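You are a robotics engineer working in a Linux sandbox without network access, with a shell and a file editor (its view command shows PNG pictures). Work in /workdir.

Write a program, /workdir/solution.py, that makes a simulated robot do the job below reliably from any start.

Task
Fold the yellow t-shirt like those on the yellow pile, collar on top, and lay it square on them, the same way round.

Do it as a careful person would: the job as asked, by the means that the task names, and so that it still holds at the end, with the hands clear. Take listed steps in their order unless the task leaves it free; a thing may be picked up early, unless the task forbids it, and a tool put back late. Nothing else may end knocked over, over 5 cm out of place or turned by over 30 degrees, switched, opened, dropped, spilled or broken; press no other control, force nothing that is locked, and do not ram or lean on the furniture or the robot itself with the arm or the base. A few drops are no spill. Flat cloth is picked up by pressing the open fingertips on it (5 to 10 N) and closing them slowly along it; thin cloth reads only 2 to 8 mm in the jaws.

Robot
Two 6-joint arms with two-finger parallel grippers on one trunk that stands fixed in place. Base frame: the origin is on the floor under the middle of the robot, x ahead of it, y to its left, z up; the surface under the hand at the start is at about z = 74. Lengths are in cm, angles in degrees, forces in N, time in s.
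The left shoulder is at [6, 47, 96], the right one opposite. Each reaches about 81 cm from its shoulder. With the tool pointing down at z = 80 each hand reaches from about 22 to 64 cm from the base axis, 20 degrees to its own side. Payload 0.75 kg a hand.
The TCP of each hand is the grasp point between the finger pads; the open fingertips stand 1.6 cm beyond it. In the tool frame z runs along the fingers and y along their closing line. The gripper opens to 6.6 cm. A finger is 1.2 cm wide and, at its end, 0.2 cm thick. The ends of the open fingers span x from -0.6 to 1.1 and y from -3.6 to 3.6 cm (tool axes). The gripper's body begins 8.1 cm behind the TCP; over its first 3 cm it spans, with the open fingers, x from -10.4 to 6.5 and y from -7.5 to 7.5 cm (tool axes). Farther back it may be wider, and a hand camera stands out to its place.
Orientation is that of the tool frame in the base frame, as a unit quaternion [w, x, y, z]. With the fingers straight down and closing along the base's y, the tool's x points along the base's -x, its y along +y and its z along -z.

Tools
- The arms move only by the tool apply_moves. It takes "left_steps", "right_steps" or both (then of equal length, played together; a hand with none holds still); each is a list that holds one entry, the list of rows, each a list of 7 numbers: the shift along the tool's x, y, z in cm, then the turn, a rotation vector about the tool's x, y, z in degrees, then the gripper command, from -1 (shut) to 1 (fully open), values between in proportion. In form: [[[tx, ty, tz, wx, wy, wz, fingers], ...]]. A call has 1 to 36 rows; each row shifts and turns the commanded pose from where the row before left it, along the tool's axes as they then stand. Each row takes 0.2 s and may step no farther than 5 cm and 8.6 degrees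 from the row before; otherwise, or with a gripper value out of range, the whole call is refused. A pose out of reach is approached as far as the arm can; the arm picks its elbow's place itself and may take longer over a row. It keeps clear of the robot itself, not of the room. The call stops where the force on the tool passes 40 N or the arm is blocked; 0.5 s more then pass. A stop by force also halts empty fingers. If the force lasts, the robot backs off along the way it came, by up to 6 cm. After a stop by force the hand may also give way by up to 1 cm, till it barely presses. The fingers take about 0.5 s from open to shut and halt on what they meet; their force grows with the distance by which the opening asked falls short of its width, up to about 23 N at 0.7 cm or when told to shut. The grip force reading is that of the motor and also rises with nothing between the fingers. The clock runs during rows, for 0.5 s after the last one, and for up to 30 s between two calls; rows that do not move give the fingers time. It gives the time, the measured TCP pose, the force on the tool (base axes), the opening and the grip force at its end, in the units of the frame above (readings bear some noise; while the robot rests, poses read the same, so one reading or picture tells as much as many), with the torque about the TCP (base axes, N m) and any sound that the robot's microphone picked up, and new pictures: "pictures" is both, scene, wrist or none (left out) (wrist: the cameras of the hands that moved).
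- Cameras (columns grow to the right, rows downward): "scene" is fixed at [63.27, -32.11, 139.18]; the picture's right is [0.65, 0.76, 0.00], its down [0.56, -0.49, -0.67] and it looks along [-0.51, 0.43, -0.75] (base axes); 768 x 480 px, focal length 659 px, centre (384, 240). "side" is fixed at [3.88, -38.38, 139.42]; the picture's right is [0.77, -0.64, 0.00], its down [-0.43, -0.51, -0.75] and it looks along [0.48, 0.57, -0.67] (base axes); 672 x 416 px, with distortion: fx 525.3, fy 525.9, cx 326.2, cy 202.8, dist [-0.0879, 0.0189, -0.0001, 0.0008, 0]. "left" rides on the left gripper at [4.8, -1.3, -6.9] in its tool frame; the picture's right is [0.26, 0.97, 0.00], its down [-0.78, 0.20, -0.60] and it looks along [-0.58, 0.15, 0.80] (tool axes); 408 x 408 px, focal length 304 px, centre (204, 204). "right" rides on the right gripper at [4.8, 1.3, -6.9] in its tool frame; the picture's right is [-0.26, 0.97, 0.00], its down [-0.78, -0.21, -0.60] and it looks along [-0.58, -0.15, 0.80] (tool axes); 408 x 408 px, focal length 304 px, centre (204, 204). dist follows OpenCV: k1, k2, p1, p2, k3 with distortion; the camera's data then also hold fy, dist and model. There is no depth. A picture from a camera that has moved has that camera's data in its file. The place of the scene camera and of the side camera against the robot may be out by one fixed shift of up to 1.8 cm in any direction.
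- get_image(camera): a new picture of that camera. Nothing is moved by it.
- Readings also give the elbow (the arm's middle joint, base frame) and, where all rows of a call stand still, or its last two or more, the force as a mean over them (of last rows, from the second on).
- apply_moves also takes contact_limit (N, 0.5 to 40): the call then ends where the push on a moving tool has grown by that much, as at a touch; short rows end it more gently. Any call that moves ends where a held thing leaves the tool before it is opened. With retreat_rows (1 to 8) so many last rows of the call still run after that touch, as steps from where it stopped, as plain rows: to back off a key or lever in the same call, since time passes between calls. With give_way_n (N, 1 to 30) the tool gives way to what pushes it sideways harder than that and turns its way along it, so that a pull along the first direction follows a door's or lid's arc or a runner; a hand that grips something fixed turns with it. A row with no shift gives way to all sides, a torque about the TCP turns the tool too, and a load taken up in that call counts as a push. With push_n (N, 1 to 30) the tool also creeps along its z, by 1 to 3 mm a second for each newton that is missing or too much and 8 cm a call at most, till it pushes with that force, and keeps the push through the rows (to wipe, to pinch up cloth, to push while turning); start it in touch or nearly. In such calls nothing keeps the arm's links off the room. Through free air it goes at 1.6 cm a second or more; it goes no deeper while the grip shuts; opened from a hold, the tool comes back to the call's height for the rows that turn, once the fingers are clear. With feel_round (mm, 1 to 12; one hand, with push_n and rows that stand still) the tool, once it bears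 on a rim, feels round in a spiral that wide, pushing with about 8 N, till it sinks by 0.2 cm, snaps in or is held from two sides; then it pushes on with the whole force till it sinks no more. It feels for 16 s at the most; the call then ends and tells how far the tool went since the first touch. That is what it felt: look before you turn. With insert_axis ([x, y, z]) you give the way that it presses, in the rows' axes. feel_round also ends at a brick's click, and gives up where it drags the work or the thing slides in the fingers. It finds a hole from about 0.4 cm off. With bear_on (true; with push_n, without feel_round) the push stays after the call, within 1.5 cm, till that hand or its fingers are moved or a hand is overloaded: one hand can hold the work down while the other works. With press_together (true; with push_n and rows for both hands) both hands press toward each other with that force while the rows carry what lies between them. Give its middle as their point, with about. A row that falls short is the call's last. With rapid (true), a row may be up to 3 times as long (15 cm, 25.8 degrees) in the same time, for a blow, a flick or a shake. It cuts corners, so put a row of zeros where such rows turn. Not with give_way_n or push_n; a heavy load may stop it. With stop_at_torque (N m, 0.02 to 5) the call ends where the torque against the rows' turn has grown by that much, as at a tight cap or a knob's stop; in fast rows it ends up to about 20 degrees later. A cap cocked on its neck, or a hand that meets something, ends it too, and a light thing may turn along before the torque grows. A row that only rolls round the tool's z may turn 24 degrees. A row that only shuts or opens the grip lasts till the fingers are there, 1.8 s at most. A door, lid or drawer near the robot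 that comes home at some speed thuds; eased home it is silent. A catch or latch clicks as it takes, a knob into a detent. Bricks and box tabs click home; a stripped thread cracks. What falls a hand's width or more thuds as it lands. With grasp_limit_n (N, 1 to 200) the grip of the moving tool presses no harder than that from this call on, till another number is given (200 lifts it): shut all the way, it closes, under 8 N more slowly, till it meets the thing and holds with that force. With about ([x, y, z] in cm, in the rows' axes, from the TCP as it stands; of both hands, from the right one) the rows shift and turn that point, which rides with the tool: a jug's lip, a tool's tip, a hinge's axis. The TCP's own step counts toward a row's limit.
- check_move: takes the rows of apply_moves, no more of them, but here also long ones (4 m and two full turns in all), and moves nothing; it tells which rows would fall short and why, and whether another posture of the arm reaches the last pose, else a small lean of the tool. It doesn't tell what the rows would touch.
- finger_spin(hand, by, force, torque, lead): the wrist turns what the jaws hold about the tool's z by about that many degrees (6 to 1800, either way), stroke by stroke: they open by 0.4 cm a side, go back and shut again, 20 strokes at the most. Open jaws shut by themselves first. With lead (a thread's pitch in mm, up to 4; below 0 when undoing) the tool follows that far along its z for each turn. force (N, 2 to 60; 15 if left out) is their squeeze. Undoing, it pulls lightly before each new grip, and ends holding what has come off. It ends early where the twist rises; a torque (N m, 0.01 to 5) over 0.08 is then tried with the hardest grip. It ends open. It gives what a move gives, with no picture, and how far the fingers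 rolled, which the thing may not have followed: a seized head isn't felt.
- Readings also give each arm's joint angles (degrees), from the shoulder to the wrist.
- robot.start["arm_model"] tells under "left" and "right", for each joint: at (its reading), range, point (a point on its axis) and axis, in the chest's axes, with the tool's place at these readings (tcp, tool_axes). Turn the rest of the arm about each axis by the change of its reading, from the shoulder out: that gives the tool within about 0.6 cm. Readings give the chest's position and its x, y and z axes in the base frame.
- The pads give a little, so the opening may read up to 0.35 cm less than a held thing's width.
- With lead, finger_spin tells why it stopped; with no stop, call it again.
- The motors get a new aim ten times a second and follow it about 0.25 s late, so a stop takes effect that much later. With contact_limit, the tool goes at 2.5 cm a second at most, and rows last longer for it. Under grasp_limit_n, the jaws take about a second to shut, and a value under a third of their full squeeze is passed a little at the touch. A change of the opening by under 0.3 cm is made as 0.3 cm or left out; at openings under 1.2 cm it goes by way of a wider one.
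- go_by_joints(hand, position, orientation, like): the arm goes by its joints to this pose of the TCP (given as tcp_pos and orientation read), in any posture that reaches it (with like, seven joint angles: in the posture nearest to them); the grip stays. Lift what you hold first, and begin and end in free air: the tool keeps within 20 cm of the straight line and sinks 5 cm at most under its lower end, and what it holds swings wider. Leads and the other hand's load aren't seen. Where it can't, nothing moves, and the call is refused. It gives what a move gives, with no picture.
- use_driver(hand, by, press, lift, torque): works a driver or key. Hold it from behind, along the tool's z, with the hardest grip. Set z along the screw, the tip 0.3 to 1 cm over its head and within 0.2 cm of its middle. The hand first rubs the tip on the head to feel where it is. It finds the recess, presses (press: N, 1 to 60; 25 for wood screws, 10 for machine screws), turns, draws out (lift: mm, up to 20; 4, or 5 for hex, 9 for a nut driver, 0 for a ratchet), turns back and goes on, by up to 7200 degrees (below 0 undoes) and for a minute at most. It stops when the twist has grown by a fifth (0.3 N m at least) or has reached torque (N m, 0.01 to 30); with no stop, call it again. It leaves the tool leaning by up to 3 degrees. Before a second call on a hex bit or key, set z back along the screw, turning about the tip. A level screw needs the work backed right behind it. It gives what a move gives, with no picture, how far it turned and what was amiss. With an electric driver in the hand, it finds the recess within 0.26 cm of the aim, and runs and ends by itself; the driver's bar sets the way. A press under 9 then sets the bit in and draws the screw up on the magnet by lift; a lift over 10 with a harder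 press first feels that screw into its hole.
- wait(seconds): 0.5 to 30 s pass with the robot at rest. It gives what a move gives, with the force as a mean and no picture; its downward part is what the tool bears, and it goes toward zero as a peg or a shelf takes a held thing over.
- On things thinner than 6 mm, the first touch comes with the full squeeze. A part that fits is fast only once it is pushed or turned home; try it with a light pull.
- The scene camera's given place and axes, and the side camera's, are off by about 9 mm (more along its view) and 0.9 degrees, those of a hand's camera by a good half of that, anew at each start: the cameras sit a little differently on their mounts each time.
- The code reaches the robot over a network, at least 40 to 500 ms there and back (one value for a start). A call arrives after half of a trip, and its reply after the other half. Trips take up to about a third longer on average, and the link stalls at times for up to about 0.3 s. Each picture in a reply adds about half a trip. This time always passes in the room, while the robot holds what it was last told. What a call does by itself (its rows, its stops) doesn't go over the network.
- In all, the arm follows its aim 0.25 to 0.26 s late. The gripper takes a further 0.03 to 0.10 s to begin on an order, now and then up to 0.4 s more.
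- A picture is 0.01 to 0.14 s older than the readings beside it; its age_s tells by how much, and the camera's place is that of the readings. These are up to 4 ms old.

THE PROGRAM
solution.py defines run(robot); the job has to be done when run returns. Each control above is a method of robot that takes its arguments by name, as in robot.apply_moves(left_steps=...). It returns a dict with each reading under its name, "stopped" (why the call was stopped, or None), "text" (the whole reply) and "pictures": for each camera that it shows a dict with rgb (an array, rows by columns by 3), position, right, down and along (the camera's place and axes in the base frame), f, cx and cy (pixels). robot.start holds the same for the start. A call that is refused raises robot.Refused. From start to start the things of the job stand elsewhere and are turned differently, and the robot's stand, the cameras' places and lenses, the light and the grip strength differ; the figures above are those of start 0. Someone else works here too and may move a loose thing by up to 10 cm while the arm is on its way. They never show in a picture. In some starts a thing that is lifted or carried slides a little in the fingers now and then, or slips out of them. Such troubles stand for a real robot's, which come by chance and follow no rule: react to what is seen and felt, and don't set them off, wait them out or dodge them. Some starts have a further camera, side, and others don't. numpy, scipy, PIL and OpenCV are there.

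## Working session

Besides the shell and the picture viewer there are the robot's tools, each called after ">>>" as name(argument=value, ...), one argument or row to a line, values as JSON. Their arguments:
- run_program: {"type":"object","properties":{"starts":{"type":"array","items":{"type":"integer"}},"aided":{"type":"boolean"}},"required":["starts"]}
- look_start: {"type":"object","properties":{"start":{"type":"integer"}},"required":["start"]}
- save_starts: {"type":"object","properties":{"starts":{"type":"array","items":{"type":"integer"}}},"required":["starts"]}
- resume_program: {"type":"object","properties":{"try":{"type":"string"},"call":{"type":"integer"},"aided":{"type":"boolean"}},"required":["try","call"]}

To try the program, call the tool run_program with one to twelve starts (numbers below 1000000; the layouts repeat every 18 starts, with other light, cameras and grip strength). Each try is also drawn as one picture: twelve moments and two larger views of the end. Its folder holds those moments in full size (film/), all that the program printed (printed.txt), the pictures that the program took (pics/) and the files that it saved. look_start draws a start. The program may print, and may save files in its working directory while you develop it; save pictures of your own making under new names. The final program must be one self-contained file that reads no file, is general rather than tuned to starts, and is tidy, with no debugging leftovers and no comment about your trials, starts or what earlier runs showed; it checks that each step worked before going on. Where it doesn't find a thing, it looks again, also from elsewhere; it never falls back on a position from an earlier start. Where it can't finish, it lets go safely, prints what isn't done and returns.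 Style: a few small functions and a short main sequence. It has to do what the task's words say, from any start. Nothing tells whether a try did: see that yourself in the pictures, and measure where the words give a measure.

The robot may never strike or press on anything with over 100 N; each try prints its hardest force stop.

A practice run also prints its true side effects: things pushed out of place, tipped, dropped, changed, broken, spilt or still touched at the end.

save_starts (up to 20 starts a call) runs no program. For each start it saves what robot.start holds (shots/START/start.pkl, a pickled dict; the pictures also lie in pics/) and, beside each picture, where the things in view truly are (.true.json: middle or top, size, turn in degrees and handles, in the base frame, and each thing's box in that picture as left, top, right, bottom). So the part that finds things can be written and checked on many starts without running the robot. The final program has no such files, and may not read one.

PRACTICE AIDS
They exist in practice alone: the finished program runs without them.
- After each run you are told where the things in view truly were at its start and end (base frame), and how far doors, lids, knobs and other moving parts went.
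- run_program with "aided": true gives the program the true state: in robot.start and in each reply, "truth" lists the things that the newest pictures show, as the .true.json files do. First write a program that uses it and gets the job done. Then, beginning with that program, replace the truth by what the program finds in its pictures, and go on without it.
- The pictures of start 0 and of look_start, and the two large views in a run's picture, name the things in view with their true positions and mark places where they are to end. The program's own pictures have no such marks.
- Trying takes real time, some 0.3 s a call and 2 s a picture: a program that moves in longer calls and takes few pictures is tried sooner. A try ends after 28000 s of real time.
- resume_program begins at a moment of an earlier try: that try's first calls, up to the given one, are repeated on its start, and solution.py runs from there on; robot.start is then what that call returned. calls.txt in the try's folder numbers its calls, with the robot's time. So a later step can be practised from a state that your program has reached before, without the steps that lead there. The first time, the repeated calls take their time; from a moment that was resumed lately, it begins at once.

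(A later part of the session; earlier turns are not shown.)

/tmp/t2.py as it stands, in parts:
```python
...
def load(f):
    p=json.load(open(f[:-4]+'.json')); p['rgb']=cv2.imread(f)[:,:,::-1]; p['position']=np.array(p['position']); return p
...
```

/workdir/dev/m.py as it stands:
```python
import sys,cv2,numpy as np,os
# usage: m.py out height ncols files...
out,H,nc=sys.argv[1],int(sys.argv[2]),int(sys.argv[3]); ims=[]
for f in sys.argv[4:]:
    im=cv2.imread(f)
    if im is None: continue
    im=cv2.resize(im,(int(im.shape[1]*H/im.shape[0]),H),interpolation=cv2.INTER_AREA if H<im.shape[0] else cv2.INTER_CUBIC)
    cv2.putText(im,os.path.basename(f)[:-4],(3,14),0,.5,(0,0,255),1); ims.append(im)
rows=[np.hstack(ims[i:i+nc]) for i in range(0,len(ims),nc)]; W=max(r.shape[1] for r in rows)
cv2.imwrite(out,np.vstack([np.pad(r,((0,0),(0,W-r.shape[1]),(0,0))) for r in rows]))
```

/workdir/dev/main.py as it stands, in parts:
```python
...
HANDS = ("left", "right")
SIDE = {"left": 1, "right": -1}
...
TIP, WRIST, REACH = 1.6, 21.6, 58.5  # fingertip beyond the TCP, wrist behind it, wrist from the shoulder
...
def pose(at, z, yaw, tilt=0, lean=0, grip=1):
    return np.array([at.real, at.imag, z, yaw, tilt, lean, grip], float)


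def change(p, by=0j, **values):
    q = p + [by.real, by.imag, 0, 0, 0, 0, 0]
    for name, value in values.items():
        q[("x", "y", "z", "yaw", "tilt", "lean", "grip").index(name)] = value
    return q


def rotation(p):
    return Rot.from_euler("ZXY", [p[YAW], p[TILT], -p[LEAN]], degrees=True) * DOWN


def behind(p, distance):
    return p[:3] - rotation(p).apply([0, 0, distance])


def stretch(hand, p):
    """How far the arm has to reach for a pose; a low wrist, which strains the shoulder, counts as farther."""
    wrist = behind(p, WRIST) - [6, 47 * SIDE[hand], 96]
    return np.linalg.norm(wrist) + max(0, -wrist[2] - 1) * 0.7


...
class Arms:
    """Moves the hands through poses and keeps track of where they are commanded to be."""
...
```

```bash
cd /workdir; cat dev/dbg.py; cat dev/var.py; cat dev/mk.sh; cat dev/dry2.py; ls runs
```

```text
# ================= DEBUG LAYER
import sys, pickle, traceback
np.set_printoptions(precision=1, suppress=True, linewidth=200)
KEYS={(63.3, -32.1, 139.2): 0, (65.6, -29.2, 135.3): 1, (60.6, -45.7, 122.9): 2, (59.2, 38.2, 129.1): 3, (1.4, -37.3, 138.0): 4, (1.8, 29.3, 142.8): 5, (70.2, 1.2, 140.8): 6, (3.6, 32.7, 144.5): 7, (65.9, 41.5, 122.8): 8, (-10.4, 39.6, 125.4): 9, (3.0, -36.6, 133.7): 10, (66.1, 36.2, 124.5): 11, (65.2, 22.4, 140.3): 12, (27.5, 48.4, 132.5): 13, (-4.5, 45.8, 125.4): 14, (66.5, -8.4, 142.6): 15, (55.2, 42.6, 131.5): 16, (68.5, 11.3, 139.8): 17}
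PILES={0:(37.2,-45.5,-57),1:(42.4,-41.2,-121),2:(34.1,-44,-75),3:(44.6,-45.1,-113),4:(57.6,-51.8,-117),5:(38.7,-43.3,-117),6:(50.4,-37.5,-76),7:(46,-45,-71),8:(39.8,-42.4,-120),9:(44.9,-42.2,-114),10:(37.8,-45.2,-109),11:(58.3,-47.7,-89),12:(41.6,-41.2,-82),13:(35.8,-37.7,-58),14:(37.1,-38.7,-88),15:(51.7,-41.6,-113),16:(39,-47.8,-103),17:(36.3,-45,-118)}
def log(*a):
    with open('log.txt','a') as f: print(*a,file=f)
def joints(h,p):
    M=rotation(p).as_matrix(); w=p[:3]-21.6*M[:,2]-[6,47*SIDE[h],96]; d=np.linalg.norm(w); L1,L2=30.58,30.0
    az=np.arctan2(w[1],w[0]); e=np.array([np.cos(az),np.sin(az),0]); s=np.array([-e[1],e[0],0])
    el=np.arcsin(w[2]/d)+np.arccos(np.clip((L1*L1+d*d-L2*L2)/(2*L1*d),-1,1))
    f=w-L1*(np.cos(el)*e+[0,0,np.sin(el)]); f/=np.linalg.norm(f)
    a,b,c=Rot.from_matrix(np.stack([np.cross(s,f),s,f],1).T@M).as_euler('ZYZ',degrees=True)
    return np.array([-SIDE[h]*np.degrees(az),78.7-np.degrees(el),d,-SIDE[h]*a,b,-SIDE[h]*c,w[0]+6])
class D: n=0; sheet=[]; truth=[]; views=None; calls=0
def caller():
    return '/'.join([f.name for f in traceback.extract_stack() if f.name not in('run','send','go','_send','caller','_run','<module>','follow','views_','main','<lambda>') and 'solution' in f.filename][-3:])
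def _send(s,path,options,old=Arms.send):
    tag=caller(); err=''; D.calls+=1
    for h,ps in path.items():
        J=np.array([joints(h,p) for p in [s.aim[h]]+ps])
        if J[:,2].max()>59.8 or abs(J[:,5]).max()>168 or J[:,4].max()>122 or abs(np.diff(J[:,[3,5]],axis=0)).max()>25 or J[:,1].max()>69 or J[:,6].min()<21.5: log('LIMIT',tag,h,J.min(0),J.max(0))
    want={h:ps[-1] for h,ps in path.items()}
    try: old(s,path,options)
    except Trouble as e: err=str(e)[:170]; raise
    finally:
        D.truth=s.reply.get('truth') or D.truth
        for h in path: log(f"{D.calls:3d} {tag} t={s.reply['time_s']:.0f} {h[0]}",want[h],'off',(s.reading(h)-want[h])[:6],'F',np.array(s.reply[h+'_contact_force']),'w',s.width(h),err and 'ERR '+err)
        if options.get('pictures')=='both': log('SNAP',D.calls,[(t['neck'],t['own_corners']) if 'neck' in t else (t['centre'][:2],t['yaw']) for t in s.reply.get('truth',[]) if 'shirt' in t['name']])
        if tag.endswith('shut_on') and want[h][GRIP]<-.9: log('PINCH',{h[0]:s.width(h) for h in path})
Arms.send=_send
def top(views,z=74.5,x=(14,76),y=(-64,34),k=5):
    G=np.arange(x[1],x[0],-1/k)[:,None]+1j*np.arange(y[1],y[0],-1/k)[None,:]; out=np.zeros(G.shape+(3,)); W=np.zeros(G.shape)+1e-9
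    for v in views:
        p=v.pixel(G,z); c=v.camera()[0]; w=(sample(v.hidden,p)==0)/(abs(G-c[0]-1j*c[1])**2+50**2)**4*1e14
        im=v.picture['rgb'].astype('f'); im=im*190/np.median(im[...,0][v.yellow]) if v.yellow.any() else im
        out+=cv2.remap(im,p.real.astype('f'),p.imag.astype('f'),cv2.INTER_CUBIC)*w[...,None]; W+=w
    im=np.clip(out/W[...,None],0,255).astype(np.uint8)
    for a in range(20,80,10):
        for b in range(-60,40,10): cv2.circle(im,(int((y[1]-b)*k),int((x[1]-a)*k)),1,(0,0,255),-1)
    return im
def views_(s,*names,old=Eyes.views):
    V=old(s,*names); D.views=V; D.n+=1
    cv2.imwrite(f'L{D.n:02d}.png',top(V,74.5 if 'pile' not in caller()[-5:] else 78.7)[:,:,::-1])
    t=[(t['centre'],t['yaw']) if 'yaw' in t else ('neck',t['neck'],'hem',t['own_corners'][:2],'top',t['top_z']) for t in D.truth if 'shirt' in t['name']]
    log(f'LOOK {D.n} call {D.calls}',caller(),t); return V
Eyes.views=views_
def _pile(s,near,top=PILE_TOP,old=Eyes.pile):
    F=old(s,near,top); log('PILE',f'{F.origin:.1f} {angle(F.direction):.1f}'); return F
Eyes.pile=_pile
def _dpile(s,p,old=Eyes.docked_pile):
    F=old(s,p); log('PILE docked',f'{F.origin:.1f} {angle(F.direction):.1f}'); return F
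Eyes.docked_pile=_dpile
def profile(shape,F):
    L=F.local(shape.cells); us=np.arange(3,43,5.5); s=[L.imag[abs(L.real-u)<.5] for u in us]
    log('PROF',f'{F.origin:.1f} {angle(F.direction):.1f} u {L.real.min():.1f} {L.real.max():.1f}','lo',np.array([a.min() if len(a) else 0 for a in s]),'hi',np.array([a.max() if len(a) else 0 for a in s]))
def wrap(name,fn):
    old=globals()[name]; globals()[name]=lambda *a,**k: fn(old,*a,**k)
def _fitted(s,points,outside,keep=lambda local:slice(None),old=Frame.fitted):
    F=old(s,points,outside,keep); log('FIT',caller(),f'{F.origin:.1f} {angle(F.direction):.1f} misfit {F.misfit:.2f} from {s.origin:.1f} {angle(s.direction):.1f}'); return F
Frame.fitted=_fitted
def _cloth(s,near,old=Eyes.cloth):
    S=old(s,near); F=enclosing(S.cells,-1j if np.ptp(S.cells.imag)>np.ptp(S.cells.real)-8 else -1); L=F.local(S.cells)
    profile(S,Frame(F.world(L.real.min()+1.5),F.direction)); return S
Eyes.cloth=_cloth
_run=run
def run(robot):
    k=KEYS.get(tuple(robot.start['pictures']['scene']['position'].round(1)),-1)
    v=VARIANTS.get(k,{}); globals().update(v); log('VARIANT',k,v)
    try: _run(robot)
    except Exception: log('CRASH',traceback.format_exc()[-600:])
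VARIANTS={0:dict(MODE='T',DRAG_H=5),2:dict(MODE='T',DRAG_H=8),7:dict(MODE='T',DRAG_H=3.5,TUCK=11.5),10:dict(MODE='T',DRAG_H=11),
 12:dict(MODE='B',DRAG_H=5),14:dict(MODE='B',DRAG_H=8),8:dict(MODE='B',DRAG_H=3.5),
 16:dict(MODE='Z',DRAG_H=5),13:dict(MODE='Z',DRAG_H=9),6:dict(MODE='Z',DRAG_H=12,ROLL_H=17)}
cd /workdir; cat dev/main.py dev/dbg.py dev/var.py > solution.py
# motion-only dry run: fake eyes
import sys,os,importlib.util,numpy as np,json,glob,cv2
sys.path.insert(0,'/workdir/dev'); from fake import Fake; import ortho as O
sp=importlib.util.spec_from_file_location('s','/workdir/solution.py'); m=importlib.util.module_from_spec(sp); sp.loader.exec_module(m)
os.chdir('/workdir'); T={s:[t for t in O.truth(s) if 'neck' in t][0] for s in range(18)}; os.chdir('/tmp'); os.system('rm -f log.txt')
class Pat: length=43.5; shoulder=.6
def rect(F,l,w):
    return m.Shape(m.contours(m.box(l,w)(F.local(m.GRID))<0,10)[0],np.ones(m.GRID.shape,bool))
m.Arms.width=lambda s,h:2
base=dict(m.__dict__)
for s in map(int,sys.argv[1:]):
    m.log('==',s); m.__dict__.update(base); m.__dict__.update(m.VARIANTS.get(s,{}))
    A=m.Arms(Fake(s)); N=T[s]['neck'][0]+1j*T[s]['neck'][1]; F=m.Frame; L=43.5
    def look(): A.rise(); A.go({h:[np.array(m.LOOK[h],float)] for h in m.HANDS})
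    look(); shirt=F(N,m.unit(3)); c=shirt.world(L/2); c=max(c.real,45)+1j*(c.imag+np.clip(1-c.imag,-4.5,4.5)); g=F(c+1j*L/2,-1j)
    m.turn_cloth(A,shirt,g,m.SPOTS); look(); g=m.fold_side(A,Pat,g,-1); look(); g=m.fold_side(A,Pat,g,1); look()
    K=m.DOCK; g2=F(K.world(39),-K.direction)
    m.turn_cloth(A,g,g2,m.STRIP_SPOTS); look(); S=rect(F(g2.world(21.2),K.direction),45,18)
    if m.MODE in 'TB': m.tuck(A,S); look(); S=rect(F(53-1j,1),34,18)
    if m.MODE in 'BZ': m.roll(A,S,*((10,8,0) if m.MODE=='B' else (20.5,m.ROLL_H,9))); look(); S=rect(F(36-1j,1),24,18)
    m.slide_out(A,S,9 if m.MODE=='T' else 12); look(); P=rect(F(K.world(26),1),24,18)
    x,yy,a=m.PILES[s]; home=F(x+1j*yy,m.unit(a+90))
    class E:
        def __call__(s,near):
            look(); m.log('== pushed to',f'{last[0].origin:.1f} {m.angle(last[0].direction):.0f}'); return last[0]
    last=[0]; pp=base['plan_push']
    def plan(*a):
        import time; t=time.time(); r=pp(*a); last[0]=r[1]; w=np.array(r[0]); m.log('== plan',w[0],w[-1],'%.1fs'%(time.time()-t)); return r
    m.plan_push=plan
    m.move_pile(A,E(),home,K,2,0); m.drag_onto(A,P,K,*((11.7,20) if m.MODE=='T' else (2.2,0))); look(); K2=F(K.world(-12j),K.direction); m.push(A,'left',m.push_way('left',K,K2,-1j,7)[1]); look(); m.move_pile(A,E(),K2,home,2,7)
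os.system("grep -E 'LIMIT|==' log.txt | grep -v 'plan' | cut -c1-150")
002_start1
003_start15
004_start14
004_start15
004_start8
004_start9
005_start1
005_start10
005_start12
005_start13
005_start14
005_start15
005_start2
005_start7
005_start8
005_start9
006_start6
007_start14
007_start15
007_start2
007_start5
007_start7
007_start8
007_start9
008_start1
008_start14
008_start15
008_start2
008_start5
008_start7
008_start8
008_start9
009_start1
009_start12
009_start14
009_start2
009_start3
009_start4
009_start7
009_start8
010_start12
010_start8
011_start0
011_start10
011_start13
011_start14
011_start2
011_start3
011_start6
011_start7
012_start0
012_start12
012_start13
012_start14
012_start2
012_start3
012_start7
012_start8
013_start0
013_start10
013_start12
013_start13
013_start14
013_start2
013_start7
013_start8
014_start0
014_start10
014_start12
014_start13
014_start14
014_start16
014_start2
014_start6
014_start7
014_start8
015_start0
015_start10
015_start12
015_start13
015_start14
015_start16
015_start2
015_start6
015_start7
015_start8
```

View /workdir/start0/pics/000_scene.png

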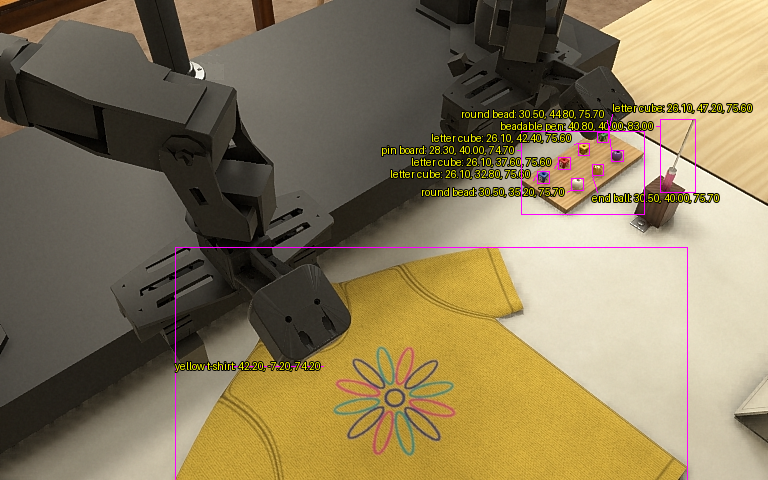

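```bash
cd /workdir; sed -n 345,366p dev/main.py; cat start0/pics/000_scene.true.json 2>/dev/null | head -50; ls shots/0/pics; python3 -c "
import json
for t in json.load(open('shots/0/pics/000_scene.true.json')): print(t)
" | cut -c1-900; ls runs/015_start13 runs/015_start13/film
```

```text
    def __init__(self, shape):
        def lopsided(x):
            axis = Frame(shape.middle + 1j * unit(x[0]) * x[1], unit(x[0]))
            return shape.outside(axis.world(axis.local(shape.edge).conj()))

        turn = min(range(0, 180, 3), key=lambda a: abs(lopsided((a, 0))).mean())
        turn, shift = least_squares(lopsided, (turn, 0.1), diff_step=1e-3, loss="cauchy", f_scale=0.5).x
        axis = Frame(shape.middle + 1j * unit(turn) * shift, unit(turn))
        local = axis.local(shape.cells)
        if local.real[abs(local.imag).argmax()] > 0:
            axis, local = Frame(axis.origin, -axis.direction), -local
        top = local.real[abs(local.imag) < 1].min()
        self.shape, self.frame = shape, Frame(axis.world(top), axis.direction)
        self.length = local.real[abs(local.imag) < 5].max() - top
        self.shoulder = local.real[abs(abs(local.imag) - PILE_WIDTH / 2) < 0.5].min() - top
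        self.half_span = abs(local.imag).max()

    def outside(self, local):
        return np.minimum(*(self.shape.outside(self.frame.world(p)) for p in (local, local.conj())))


def box(length, width):
000_left.json
000_left.png
000_left.true.json
000_right.json
000_right.png
000_right.true.json
000_scene.json
000_scene.png
000_scene.true.json
000_side.json
000_side.png
000_side.true.json
time_s
things
runs/015_start13:
L01.png
L02.png
L03.png
L04.png
L05.png
L06.png
L07.png
L08.png
L09.png
L10.png
calls.txt
film
film.png
log.txt
pics
printed.txt
solution.py

runs/015_start13/film:
00_0s.png
01_17s.png
02_33s.png
03_55s.png
04_77s.png
05_92s.png
06_115s.png
07_136s.png
08_165s.png
09_200s.png
10_215s.png
11_220s.png
```

```bash
cd /workdir; python3 -c "
import json
for t in json.load(open('shots/8/pics/000_scene.true.json'))['things']:
    if 'shirt' in t['name']: print(t)
" | cut -c1-900; for r in 015_start13 015_start14 015_start8 015_start2 012_start8; do echo $r; grep -o "LOOK [0-9]* call [0-9]* [a-z_/]*\|'top', [0-9.]*" runs/$r/log.txt | tr '\n' ' ' | sed 's/LOOK/\n/g' | awk '{printf "%s:%s ", $1, $NF}'; echo; done; cat runs/015_start13/printed.txt | tail -12 | cut -c1-700
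```

```text
{'name': 'yellow t-shirt', 'centre': [41.7, 2.0, 74.2], 'corners': [[65.7, -13.5, 74.2], [63.9, 19.8, 74.2], [28.9, 26.6, 74.3], [31.5, -23.8, 74.3]], 'top_z': 74.8, 'own_corners': [[65.7, -13.5, 74.2], [63.9, 19.8, 74.2], [28.9, 26.6, 74.3], [31.5, -23.8, 74.3]], 'lies_open': 1.0, 'neck': [21.4, 0.9, 74.2], 'box': [0, 272, 588, 480]}
015_start13
: 1:74.8 2:74.8 3:74.8 4:76.3 5:76.6 6:76.5 7:78.0 8:78.0 9:78.0 10:78.0 
015_start14
: 1:74.8 2:74.8 3:74.9 4:76.4 5:76.4 6:76.3 7:76.7 8:78.4 9:78.8 10:78.8 11:78.3 
015_start8
: 1:74.8 2:74.8 3:75.7 4:76.1 5:76.7 6:76.5 7:77.9 8:79.0 9:79.1 10:79.1 11:79.1 12:79.1 13:79.1 14:79.5 15:79.5 16:83.9 17:83.8 
015_start2
: 1:74.8 2:74.8 3:74.7 4:76.4 5:76.6 6:76.6 7:76.8 8:77.7 9:77.7 10:77.7 11:82.3 12:82.5 13:82.5 
012_start8
: 1:74.8 2:74.8 3:75.4 4:76.1 5:76.3 6:76.1 7:76.1 8:76.1 9:76.1 10:81.9 11:81.8 12:81.8 
```

View /workdir/runs/015_start13/film.png

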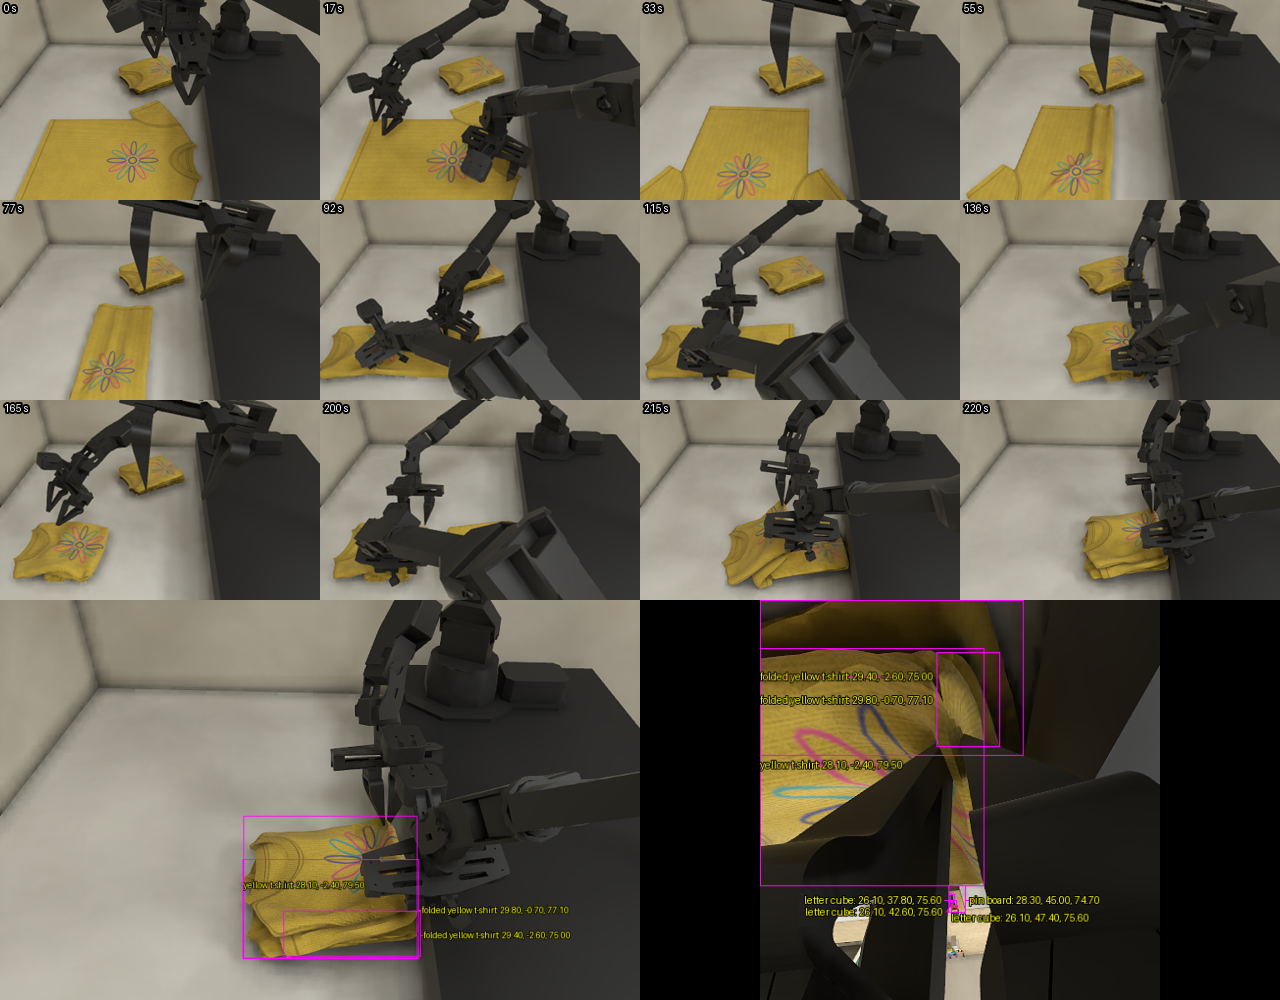

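```bash
cd /workdir; python3 dev/m.py /tmp/a.png 310 3 runs/015_start2/L06.png runs/015_start2/L07.png runs/015_start2/L08.png runs/015_start2/L10.png runs/015_start2/L11.png runs/015_start2/L13.png; grep -h "push" runs/014_start0/log.txt runs/014_start7/log.txt | cut -c1-170 | grep -v hover | grep -v LOOK | grep -v rise | head -30
```

```text
 48 move_pile/push t=141 r [ 26.1 -53.3  75.2  35.8  -0.5   1.    1. ] off [ 0.1  0.  -0.   0.6  0.4 -0.6] F [ 1.6 -0.2  2.3] w 6.59 
 49 move_pile/push t=143 r [ 35.2 -47.   75.2  35.8  -0.2   1.1   1. ] off [-0.7 -0.4 -0.2 -1.   0.3 -0.3] F [-5.6 -2.4  6.6] w 6.59 
 50 move_pile/push t=144 r [ 32.8 -48.5  76.   34.8   0.1   0.8   1. ] off [ 0.4  0.5 -0.5  0.8  0.3 -0.1] F [ 2.4 -0.5 -1.8] w 6.59 
 55 move_pile/push t=156 r [ 49.4 -51.8  75.2 127.9  -1.1  -0.3   1. ] off [ 0.6  0.6 -0.3  0.7 -0.3 -0.3] F [ 0.  -0.1  1.4] w 6.59 
 56 move_pile/push t=163 r [ 33.2 -14.1  74.9  94.3  -0.3   1.1   1. ] off [ 0.2 -0.9 -0.7 -0.3  0.3 -0.9] F [-2.  -4.6  3.3] w 6.59 
 57 move_pile/push t=164 r [ 33.5 -17.   76.   94.   -0.    0.2   1. ] off [-0.2  0.5 -0.7  0.3  0.3 -0.2] F [ 3.   1.9 -2.6] w 6.59 
 75 push t=205 l [ 33.2   5.8  75.2 -84.5   3.1   6.    1. ] off [-0.4  0.1 -0.9 -0.6 -0.2 -0.6] F [0.2 0.1 1. ] w 6.59 
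 76 push t=208 l [ 34.4  -5.2  74.3 -84.5   3.2   6.3   1. ] off [ 0.4  0.7  0.4  0.6 -0.2 -0.4] F [-3.4  8.2  4.1] w 6.59 
 77 push t=208 l [ 34.6  -2.5  76.  -83.9   3.    5.9   1. ] off [-0.9 -0.2 -1.6 -0.7 -0.6 -1.2] F [ 3.7 -6.1 -2.8] w 6.59 
 82 move_pile/push t=224 r [ 33.8  -3.3  75.2 -82.3   0.2   5.9   1. ] off [-0.2 -0.2 -1.1  0.2 -0.5  0.7] F [-0.9 -0.2  1.9] w 6.55 
 83 move_pile/push t=229 r [ 36.1 -34.3  74.1 -54.2   1.1   6.7   1. ] off [-0.4  0.5  0.1  0.2 -0.5 -0.7] F [ 1.6  1.3 -2.1] w 6.55 
 84 move_pile/push t=230 r [ 34.6 -32.2  76.  -54.    0.6   6.    1. ] off [ 0.2 -0.2 -0.  -0.1  0.2  0.2] F [ 3.5  1.7 -2.4] w 6.55 
 90 move_pile/push t=250 r [  57.   -35.    75.2 -142.9   -0.1    5.9    1. ] off [ 0.  -0.5  0.2 -0.4 -0.1 -0.7] F [-0.7  0.3  0.4] w 6.55 
 91 move_pile/push t=252 r [  48.5  -40.1   75.4 -144.2   -0.     5.9    1. ] off [-0.1  0.5 -1.2  0.8 -0.2  0.2] F [7.  2.5 1.1] w 6.55 
 92 move_pile/push t=253 r [  50.1  -38.5   76.  -143.4   -0.2    6.1    1. ] off [-0.4 -0.7 -0.1 -0.6 -0.   0.6] F [-2.9 -1.1 -0.2] w 6.55 
 48 move_pile/push t=137 r [ 49.4 -56.   75.2 107.1   2.   -6.3   1. ] off [-0.2  0.  -0.8 -0.1 -0.   0.1] F [1.7 0.8 1.2] w 6.6 
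 49 move_pile/push t=144 r [ 35.6 -14.   74.4  90.3  -5.7  -3.4   1. ] off [ 0.4 -1.2 -0.3 -0.5  0.2 -1.1] F [-2.6 -7.   4.2] w 6.6 
 50 move_pile/push t=144 r [ 36.1 -17.1  76.   89.7  -5.5  -4.5   1. ] off [-0.5  0.9 -0.9  1.   0.4 -0.2] F [ 2.3  3.1 -2.9] w 6.6 
```

View /tmp/a.png

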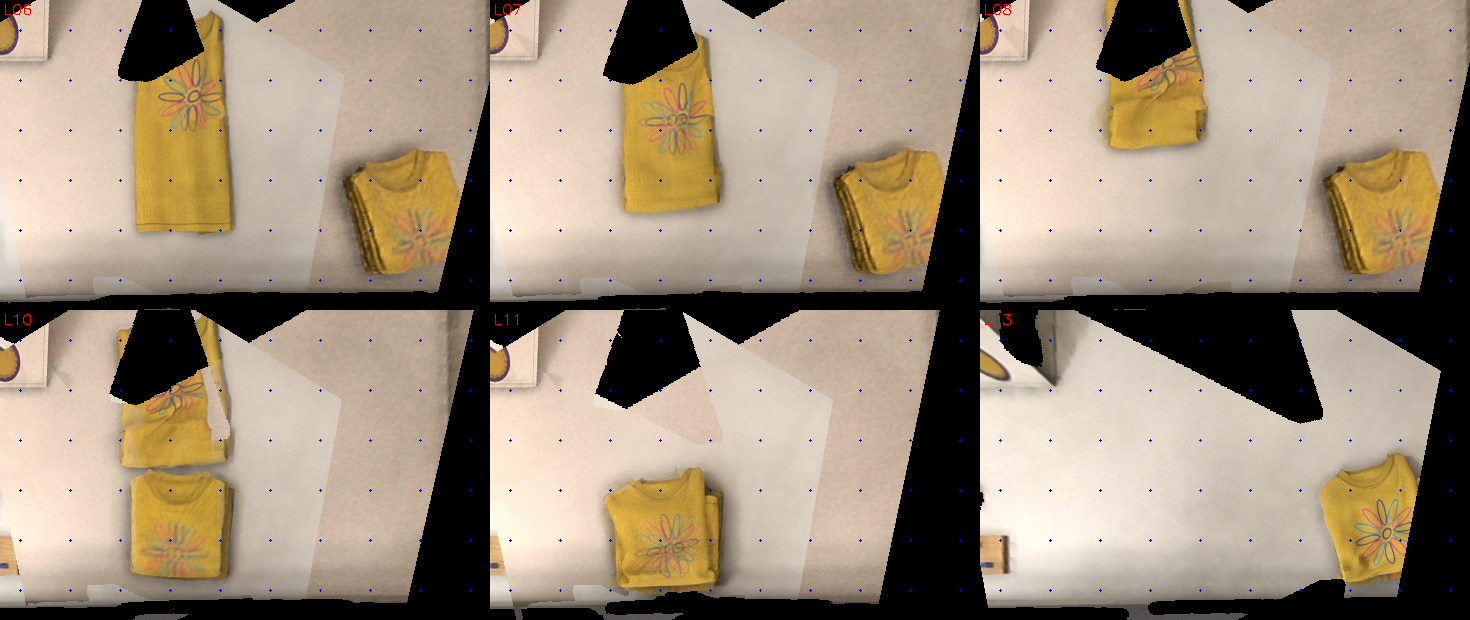

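```bash
cd /workdir; ls runs/015_start2/pics | head -20 | tr '\n' ' '; cat dev/off.py; cat dev/fake.py
```

```text
000_left.json 000_left.png 000_right.json 000_right.png 000_scene.json 000_scene.png 000_side.json 000_side.png 002_right.json 002_right.png 005_left.json 005_left.png 005_right.json 005_right.png 014_left.json 014_left.png 014_right.json 014_right.png 025_left.json 025_left.png import sys,json,glob,re,cv2,numpy as np,importlib.util,os
sp=importlib.util.spec_from_file_location('s','/workdir/solution.py'); m=importlib.util.module_from_spec(sp); sp.loader.exec_module(m)
def pic(f):
    d=json.load(open(f[:-4]+'.json')); d={k:(np.array(v) if isinstance(v,list) else v) for k,v in d.items()}; d['rgb']=cv2.imread(f)[:,:,::-1].copy(); return d
def looks(run):
    "list of {name:picture} for wrist looks"
    out={}
    for f in sorted(glob.glob(f'/workdir/runs/{run}/pics/*_left.png')+glob.glob(f'/workdir/runs/{run}/pics/*_right.png'),key=os.path.basename):
        n=int(os.path.basename(f)[:3]); p=pic(f)
        if n==0: continue
        name='left' if f.endswith('left.png') else ('pile' if p['position'][1]<-38 else 'right')
        out.setdefault(n,{})[name]=p
    return list(out.values())
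def calib(run):
    L=looks(run); P={**L[0],**L[1]}; V=[m.View(P[k],np.zeros(6)) for k in('pile','left','right')]; fit=m.calibrate(V)
    E=dict(zip(('pile','left','right'),[v.error for v in V])); return [V]+[[m.View(p,E[k]) for k,p in l.items()] for l in L[2:]],fit
import pickle,json,glob,sys,numpy as np,importlib.util,os,copy
from scipy.spatial.transform import Rotation as Rot
class Fake:
    class Refused(Exception): pass
    def __init__(s,n):
        s.start=pickle.load(open(f'/workdir/shots/{n}/start.pkl','rb'))
        s.start['truth']=json.load(open(f'/workdir/shots/{n}/pics/000_scene.true.json'))['things']
        s.st=dict(s.start)
    def apply_moves(s,left_steps=None,right_steps=None,**kw):
        d=dict(s.st)
        for h,rows in(('left',left_steps),('right',right_steps)):
            if not rows: continue
            q=d[h+'_orientation']; R=Rot.from_quat([*q[1:],q[0]]); p=np.array(d[h+'_tcp_pos'])
            assert len(rows[0])<=36
            for r in rows[0]:
                assert np.linalg.norm(r[:3])<=5 and np.linalg.norm(r[3:6])<=8.6 and abs(r[6])<=1,r
                p=p+R.apply(r[:3]); R=R*Rot.from_rotvec(r[3:6],degrees=True)
            q=R.as_quat(); d[h+'_orientation']=[q[3],*q[:3]]; d[h+'_tcp_pos']=list(p); n=len(rows[0])
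        d['time_s']+=n*.2+.5; s.st=d; return d
    def get_image(s,camera): return s.st
if __name__=='__main__':
    sp=importlib.util.spec_from_file_location('s','/workdir/solution.py'); m=importlib.util.module_from_spec(sp); sp.loader.exec_module(m)
    os.chdir('/tmp')
    for n in sys.argv[1:]: m.run(Fake(int(n)))
```

```bash
cd /workdir; ls runs/015_start2/pics | grep left.png | tr '\n' ' '; python3 dev/m.py /tmp/a.png 340 4 runs/015_start2/pics/005_left.png runs/015_start2/pics/005_right.png $(ls runs/015_start2/pics/*_left.png | sed -n 6p) $(ls runs/015_start2/pics/*_left.png | sed -n 6p | sed s/left/right/)
```

```text
000_left.png 005_left.png 014_left.png 025_left.png 038_left.png 048_left.png 061_left.png 069_left.png 081_left.png 088_left.png 089_left.png 090_left.png 091_left.png 094_left.png 102_left.png 
```

View /tmp/a.png

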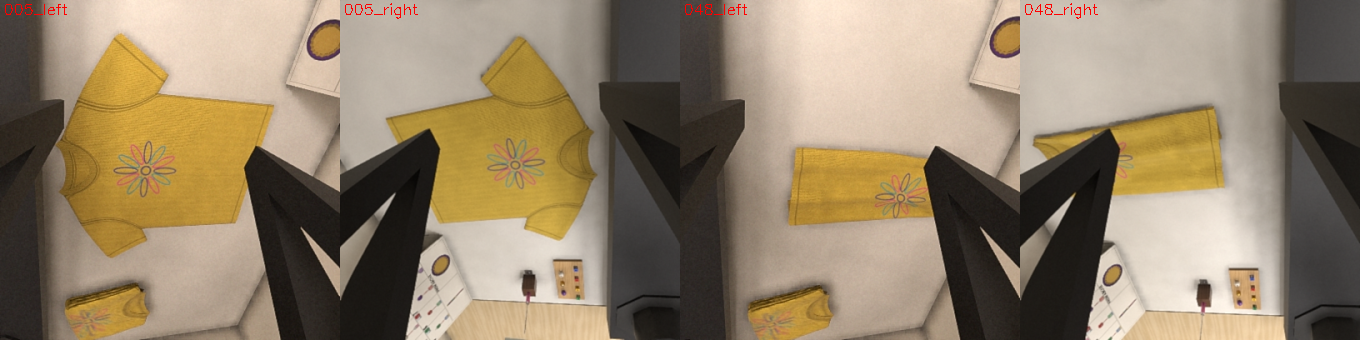

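```bash
cd /workdir; cat > dev/probe.py <<'EOF'

def run(robot):
    arms=Arms(robot)
    def rows(p,q): return [*rotation(p).inv().apply(behind(q,TIP)-behind(p,TIP)).tolist(),*(rotation(p).inv()*rotation(q)).as_rotvec(degrees=True).tolist(),-1.]
    out=open('log.txt','w')
    def test(P):
        st={}
        for h in HANDS:
            a=arms.aim[h]; mid=change(P[h],x=34,z=92); half=(a+mid)/2; half[1]=20*SIDE[h]
            st[h+'_steps']=[[rows(a,half),rows(half,mid),rows(mid,P[h])]]
        try: return robot.check_move(**st)['text']
        except Exception as e: return 'EX '+str(e)
    for splay in (0,20):
      for tilt in (-15,0,10,20):
        for z in (80.5,):
          for x in (18,19,20,21,22,23,24):
            P={h:pose(x+7j*SIDE[h],z,-(90-splay)*SIDE[h],-SIDE[h]*tilt,24,-1) for h in HANDS}
            print(splay,tilt,z,x,test(P)[:260].replace('\n',' '),file=out)
    for splay,lean in ((15,40),(20,35),(25,30),(25,35),(30,35),(30,42),(30,48)):
          for x in (58,60,62,64):
            P={h:pose(x+7j*SIDE[h],74.5,-(90-splay)*SIDE[h],0,lean,-1) for h in HANDS}
            print('far',splay,lean,x,'%.1f'%stretch('left',P['left']),test(P)[:200].replace('\n',' '),file=out)
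    out.close()
EOF
cat dev/main.py dev/probe.py > solution.py
```

```text
(no output)
```

>>> run_program(
  starts=[6],
)

```text
start 6: the program ran to its end; ended at 15 s after 84 calls; force stops 0; side effects: none; picture: runs/016_start6/film.png
truly, at the start (base frame, cm): yellow t-shirt middle [41.7, 2.0, 74.2], its own corners (two of the hem, then the upper outer ends) [[65.7, -13.5, 74.2], [63.9, 19.8, 74.2], [28.9, 26.6, 74.3], [31.5, -23.8, 74.3]], the middle of its top edge [21.4, 0.9, 74.2], 100% lying open; letter cube middle [26.1, 37.8, 75.6], turned -86.0 degrees; round bead middle [30.5, 40.2, 75.7], turned -74.0 degrees; beadable pen middle [40.8, 45.0, 83.0], turned -90.0 degrees; letter cube middle [26.1, 42.6, 75.6], turned -90.0 degrees; end ball middle [30.5, 45.0, 75.7], turned -90.0 degrees; pin board middle [28.3, 45.0, 74.7], turned -90.0 degrees; letter cube middle [26.1, 47.4, 75.6], turned -94.0 degrees; round bead middle [30.5, 49.8, 75.7], turned -82.0 degrees
truly, at the end (base frame, cm): yellow t-shirt middle [41.7, 2.0, 74.2], its own corners (two of the hem, then the upper outer ends) [[65.7, -13.5, 74.2], [63.9, 19.8, 74.2], [28.9, 26.6, 74.3], [31.5, -23.8, 74.3]], the middle of its top edge [21.4, 0.9, 74.2], 100% lying open; letter cube middle [26.1, 37.8, 75.6], turned -86.0 degrees; round bead middle [30.5, 40.2, 75.7], turned -74.0 degrees; beadable pen middle [40.8, 45.0, 83.0], turned -90.0 degrees; letter cube middle [26.1, 42.6, 75.6], turned -90.0 degrees; end ball middle [30.5, 45.0, 75.7], turned -90.0 degrees; pin board middle [28.3, 45.0, 74.7], turned -90.0 degrees; letter cube middle [26.1, 47.4, 75.6], turned -94.0 degrees; round bead middle [30.5, 49.8, 75.7], turned -82.0 degrees
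```

>>> save_starts(
  starts=[18,19,20,21,22,23,24,25,26,27,28,29,30,31,32,33,34,35],
)

```text
shots/18: start.pkl, pics/000_scene.true.json, pics/000_right.true.json, pics/000_left.true.json, pics/000_side.true.json
shots/19: start.pkl, pics/000_scene.true.json, pics/000_right.true.json, pics/000_left.true.json, pics/000_side.true.json
shots/20: start.pkl, pics/000_scene.true.json, pics/000_right.true.json, pics/000_left.true.json, pics/000_side.true.json
shots/21: start.pkl, pics/000_scene.true.json, pics/000_right.true.json, pics/000_left.true.json, pics/000_side.true.json
shots/22: start.pkl, pics/000_scene.true.json, pics/000_right.true.json, pics/000_left.true.json, pics/000_side.true.json
shots/23: start.pkl, pics/000_scene.true.json, pics/000_right.true.json, pics/000_left.true.json, pics/000_side.true.json
shots/24: start.pkl, pics/000_scene.true.json, pics/000_right.true.json, pics/000_left.true.json, pics/000_side.true.json
shots/25: start.pkl, pics/000_scene.true.json, pics/000_right.true.json, pics/000_left.true.json, pics/000_side.true.json
shots/26: start.pkl, pics/000_scene.true.json, pics/000_right.true.json, pics/000_left.true.json, pics/000_side.true.json
shots/27: start.pkl, pics/000_scene.true.json, pics/000_right.true.json, pics/000_left.true.json, pics/000_side.true.json
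shots/28: start.pkl, pics/000_scene.true.json, pics/000_right.true.json, pics/000_left.true.json, pics/000_side.true.json
shots/29: start.pkl, pics/000_scene.true.json, pics/000_right.true.json, pics/000_left.true.json, pics/000_side.true.json
shots/30: start.pkl, pics/000_scene.true.json, pics/000_right.true.json, pics/000_left.true.json, pics/000_side.true.json
shots/31: start.pkl, pics/000_scene.true.json, pics/000_right.true.json, pics/000_left.true.json, pics/000_side.true.json
shots/32: start.pkl, pics/000_scene.true.json, pics/000_right.true.json, pics/000_left.true.json, pics/000_side.true.json
shots/33: start.pkl, pics/000_scene.true.json, pics/000_right.true.json, pics/000_left.true.json, pics/000_side.true.json
shots/34: start.pkl, pics/000_scene.true.json, pics/000_right.true.json, pics/000_left.true.json, pics/000_side.true.json
shots/35: start.pkl, pics/000_scene.true.json, pics/000_right.true.json, pics/000_left.true.json, pics/000_side.true.json
```

```bash
cd /workdir; head -3 runs/016_start6/log.txt; echo; grep -v ^far runs/016_start6/log.txt | awk '{k=$1" "$2; s=$0; if (s ~ /short|meet|reach[^e]/) r="X"; else r="."; a[k]=a[k]" "$4 r} END{for(k in a) print k, a[k]}' | sort; grep ^far runs/016_start6/log.txt | cut -c1-130; python3 - <<'EOF'
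import pickle,json
for s in range(18,36):
    d=pickle.load(open(f'/workdir/shots/{s}/start.pkl','rb')); T={}
    for c in ('scene','side','left','right'):
        try:
            for t in json.load(open(f'/workdir/shots/{s}/pics/000_{c}.true.json'))['things']:
                if 'shirt' in t['name']: T[t['name']]=t.get('neck') or (t['centre'][:2],t['yaw'])
        except FileNotFoundError: pass
    print(s,tuple(d['pictures']['scene']['position'].round(1).tolist()),list(d['pictures']),list(T.values()))
EOF
```

```text
0 -15 80.5 18 left hand would fall short: row 3 (row 3: the arm would meet the robot's body; short by 4.4 cm and 0.0 degrees; no clear posture reaches the last pose from here) right hand would fall short: row 3 (row 3: the arm would meet the robot's body; short by 4.4 cm an
0 -15 80.5 19 left hand would fall short: row 3 (row 3: the arm would meet the robot's body; short by 3.8 cm and 0.0 degrees; no clear posture reaches the last pose from here) right hand would fall short: row 3 (row 3: the arm would meet the robot's body; short by 3.6 cm an
0 -15 80.5 20 left hand would fall short: row 3 (row 3: the arm would meet the robot's body; short by 2.9 cm and 0.0 degrees; no clear posture reaches the last pose from here) right hand would fall short: row 3 (row 3: the arm would meet the robot's body; short by 2.9 cm an

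0 -15  18X 19X 20X 21X 22X 23X 24.
0 0  18X 19X 20X 21X 22. 23. 24.
0 10  18X 19X 20X 21X 22. 23. 24.
0 20  18X 19X 20X 21. 22. 23. 24.
20 -15  18X 19X 20X 21X 22X 23X 24X
20 0  18X 19X 20X 21X 22X 23. 24.
20 10  18X 19X 20X 21X 22. 23. 24.
20 20  18X 19X 20X 21X 22. 23. 24.
far 15 40 58 58.2 every row is in reach
far 15 40 60 60.0 every row is in reach
far 15 40 62 61.7 every row is in reach
far 15 40 64 63.5 left hand would fall short: row 3 (row 3: joint 2 at its end (1 is at the shoulder); short by 2.1 cm and 0.0 deg
far 20 35 58 57.6 every row is in reach
far 20 35 60 59.4 every row is in reach
far 20 35 62 61.1 every row is in reach
far 20 35 64 62.9 left hand would fall short: row 3 (row 3: joint 2 at its end (1 is at the shoulder); short by 2.1 cm and 0.0 deg
far 25 30 58 57.6 every row is in reach
far 25 30 60 59.3 every row is in reach
far 25 30 62 61.0 left hand would fall short: row 3 (row 3: joint 2 at its end (1 is at the shoulder); short by 0.6 cm and 0.0 deg
far 25 30 64 62.7 left hand would fall short: row 3 (row 3: joint 2 at its end (1 is at the shoulder); short by 2.6 cm and 0.0 deg
far 25 35 58 57.0 every row is in reach
far 25 35 60 58.7 every row is in reach
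far 25 35 62 60.4 every row is in reach
far 25 35 64 62.2 left hand would fall short: row 3 (row 3: joint 2 at its end (1 is at the shoulder); short by 1.3 cm and 0.0 deg
far 30 35 58 56.5 every row is in reach
far 30 35 60 58.1 every row is in reach
far 30 35 62 59.9 every row is in reach
far 30 35 64 61.6 left hand would fall short: row 3 (row 3: joint 2 at its end (1 is at the shoulder); short by 0.7 cm and 0.0 deg
far 30 42 58 55.9 every row is in reach
far 30 42 60 57.6 every row is in reach
far 30 42 62 59.4 every row is in reach
far 30 42 64 61.1 every row is in reach
far 30 48 58 55.9 every row is in reach
far 30 48 60 57.6 every row is in reach
far 30 48 62 59.3 every row is in reach
far 30 48 64 61.0 every row is in reach
18 (7.2, -40.0, 140.8) ['scene', 'right', 'left', 'side'] [[21.9, -8.2, 74.2], ([37.5, -46.6], -59.0)]
19 (1.4, 34.6, 140.4) ['scene', 'right', 'left', 'side'] [[21.4, 0.9, 74.2], ([41.7, -41.4], -124.0)]
20 (-2.0, 33.8, 134.9) ['scene', 'right', 'left', 'side'] [[21.4, 0.9, 74.2], ([34.3, -44.3], -77.0)]
21 (-12.8, -45.1, 123.6) ['scene', 'right', 'left', 'side'] [[21.4, -4.1, 74.2], ([44.0, -45.3], -115.0)]
22 (71.1, 4.4, 144.5) ['scene', 'right', 'left', 'side'] [[26.4, -9.1, 74.2], ([56.9, -52.0], -119.0)]
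23 (34.7, 52.7, 132.5) ['scene', 'right', 'left', 'side'] [[21.4, 0.9, 74.2], ([38.1, -43.5], -120.0)]
24 (6.4, 35.1, 143.0) ['scene', 'right', 'left', 'side'] [[21.4, 0.9, 74.2], ([50.7, -37.7], -79.0)]
25 (-6.3, 36.5, 130.1) ['scene', 'right', 'left', 'side'] [[21.4, 0.9, 74.2], ([46.2, -45.5], -74.0)]
26 (66.8, 16.1, 140.6) ['scene', 'right', 'left', 'side'] [[21.4, 0.9, 74.2], ([39.1, -42.6], -122.0)]
27 (64.0, -15.5, 143.1) ['scene', 'right', 'left', 'side'] [[21.4, 0.9, 74.2], ([44.3, -42.4], -117.0)]
28 (61.7, -20.4, 140.5) ['scene', 'right', 'left', 'side'] [[21.4, 0.9, 74.2]]
29 (62.0, -32.9, 143.4) ['scene', 'right', 'left', 'side'] [[26.4, -9.1, 74.2], ([58.2, -48.6], -91.0)]
30 (38.0, -46.5, 129.4) ['scene', 'right', 'left', 'side'] [[21.4, 0.9, 74.2], ([41.8, -41.4], -84.0)]
31 (-2.4, 50.6, 121.9) ['scene', 'right', 'left', 'side'] [[21.4, 0.9, 74.2], ([36.1, -38.9], -61.0)]
32 (65.7, 30.2, 134.2) ['scene', 'right', 'left', 'side'] [[21.4, 0.9, 74.2], ([37.0, -39.5], -91.0)]
33 (-10.6, 43.7, 123.8) ['scene', 'right', 'left', 'side'] [[21.4, 0.9, 74.2], ([51.2, -41.9], -115.0)]
34 (2.5, -30.4, 141.9) ['scene', 'right', 'left', 'side'] [[21.4, -4.1, 74.2], ([39.0, -47.8], -103.0)]
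35 (-1.4, -30.6, 140.5) ['scene', 'right', 'left', 'side'] [[21.4, -4.1, 74.2], ([35.6, -45.2], -120.0)]
```

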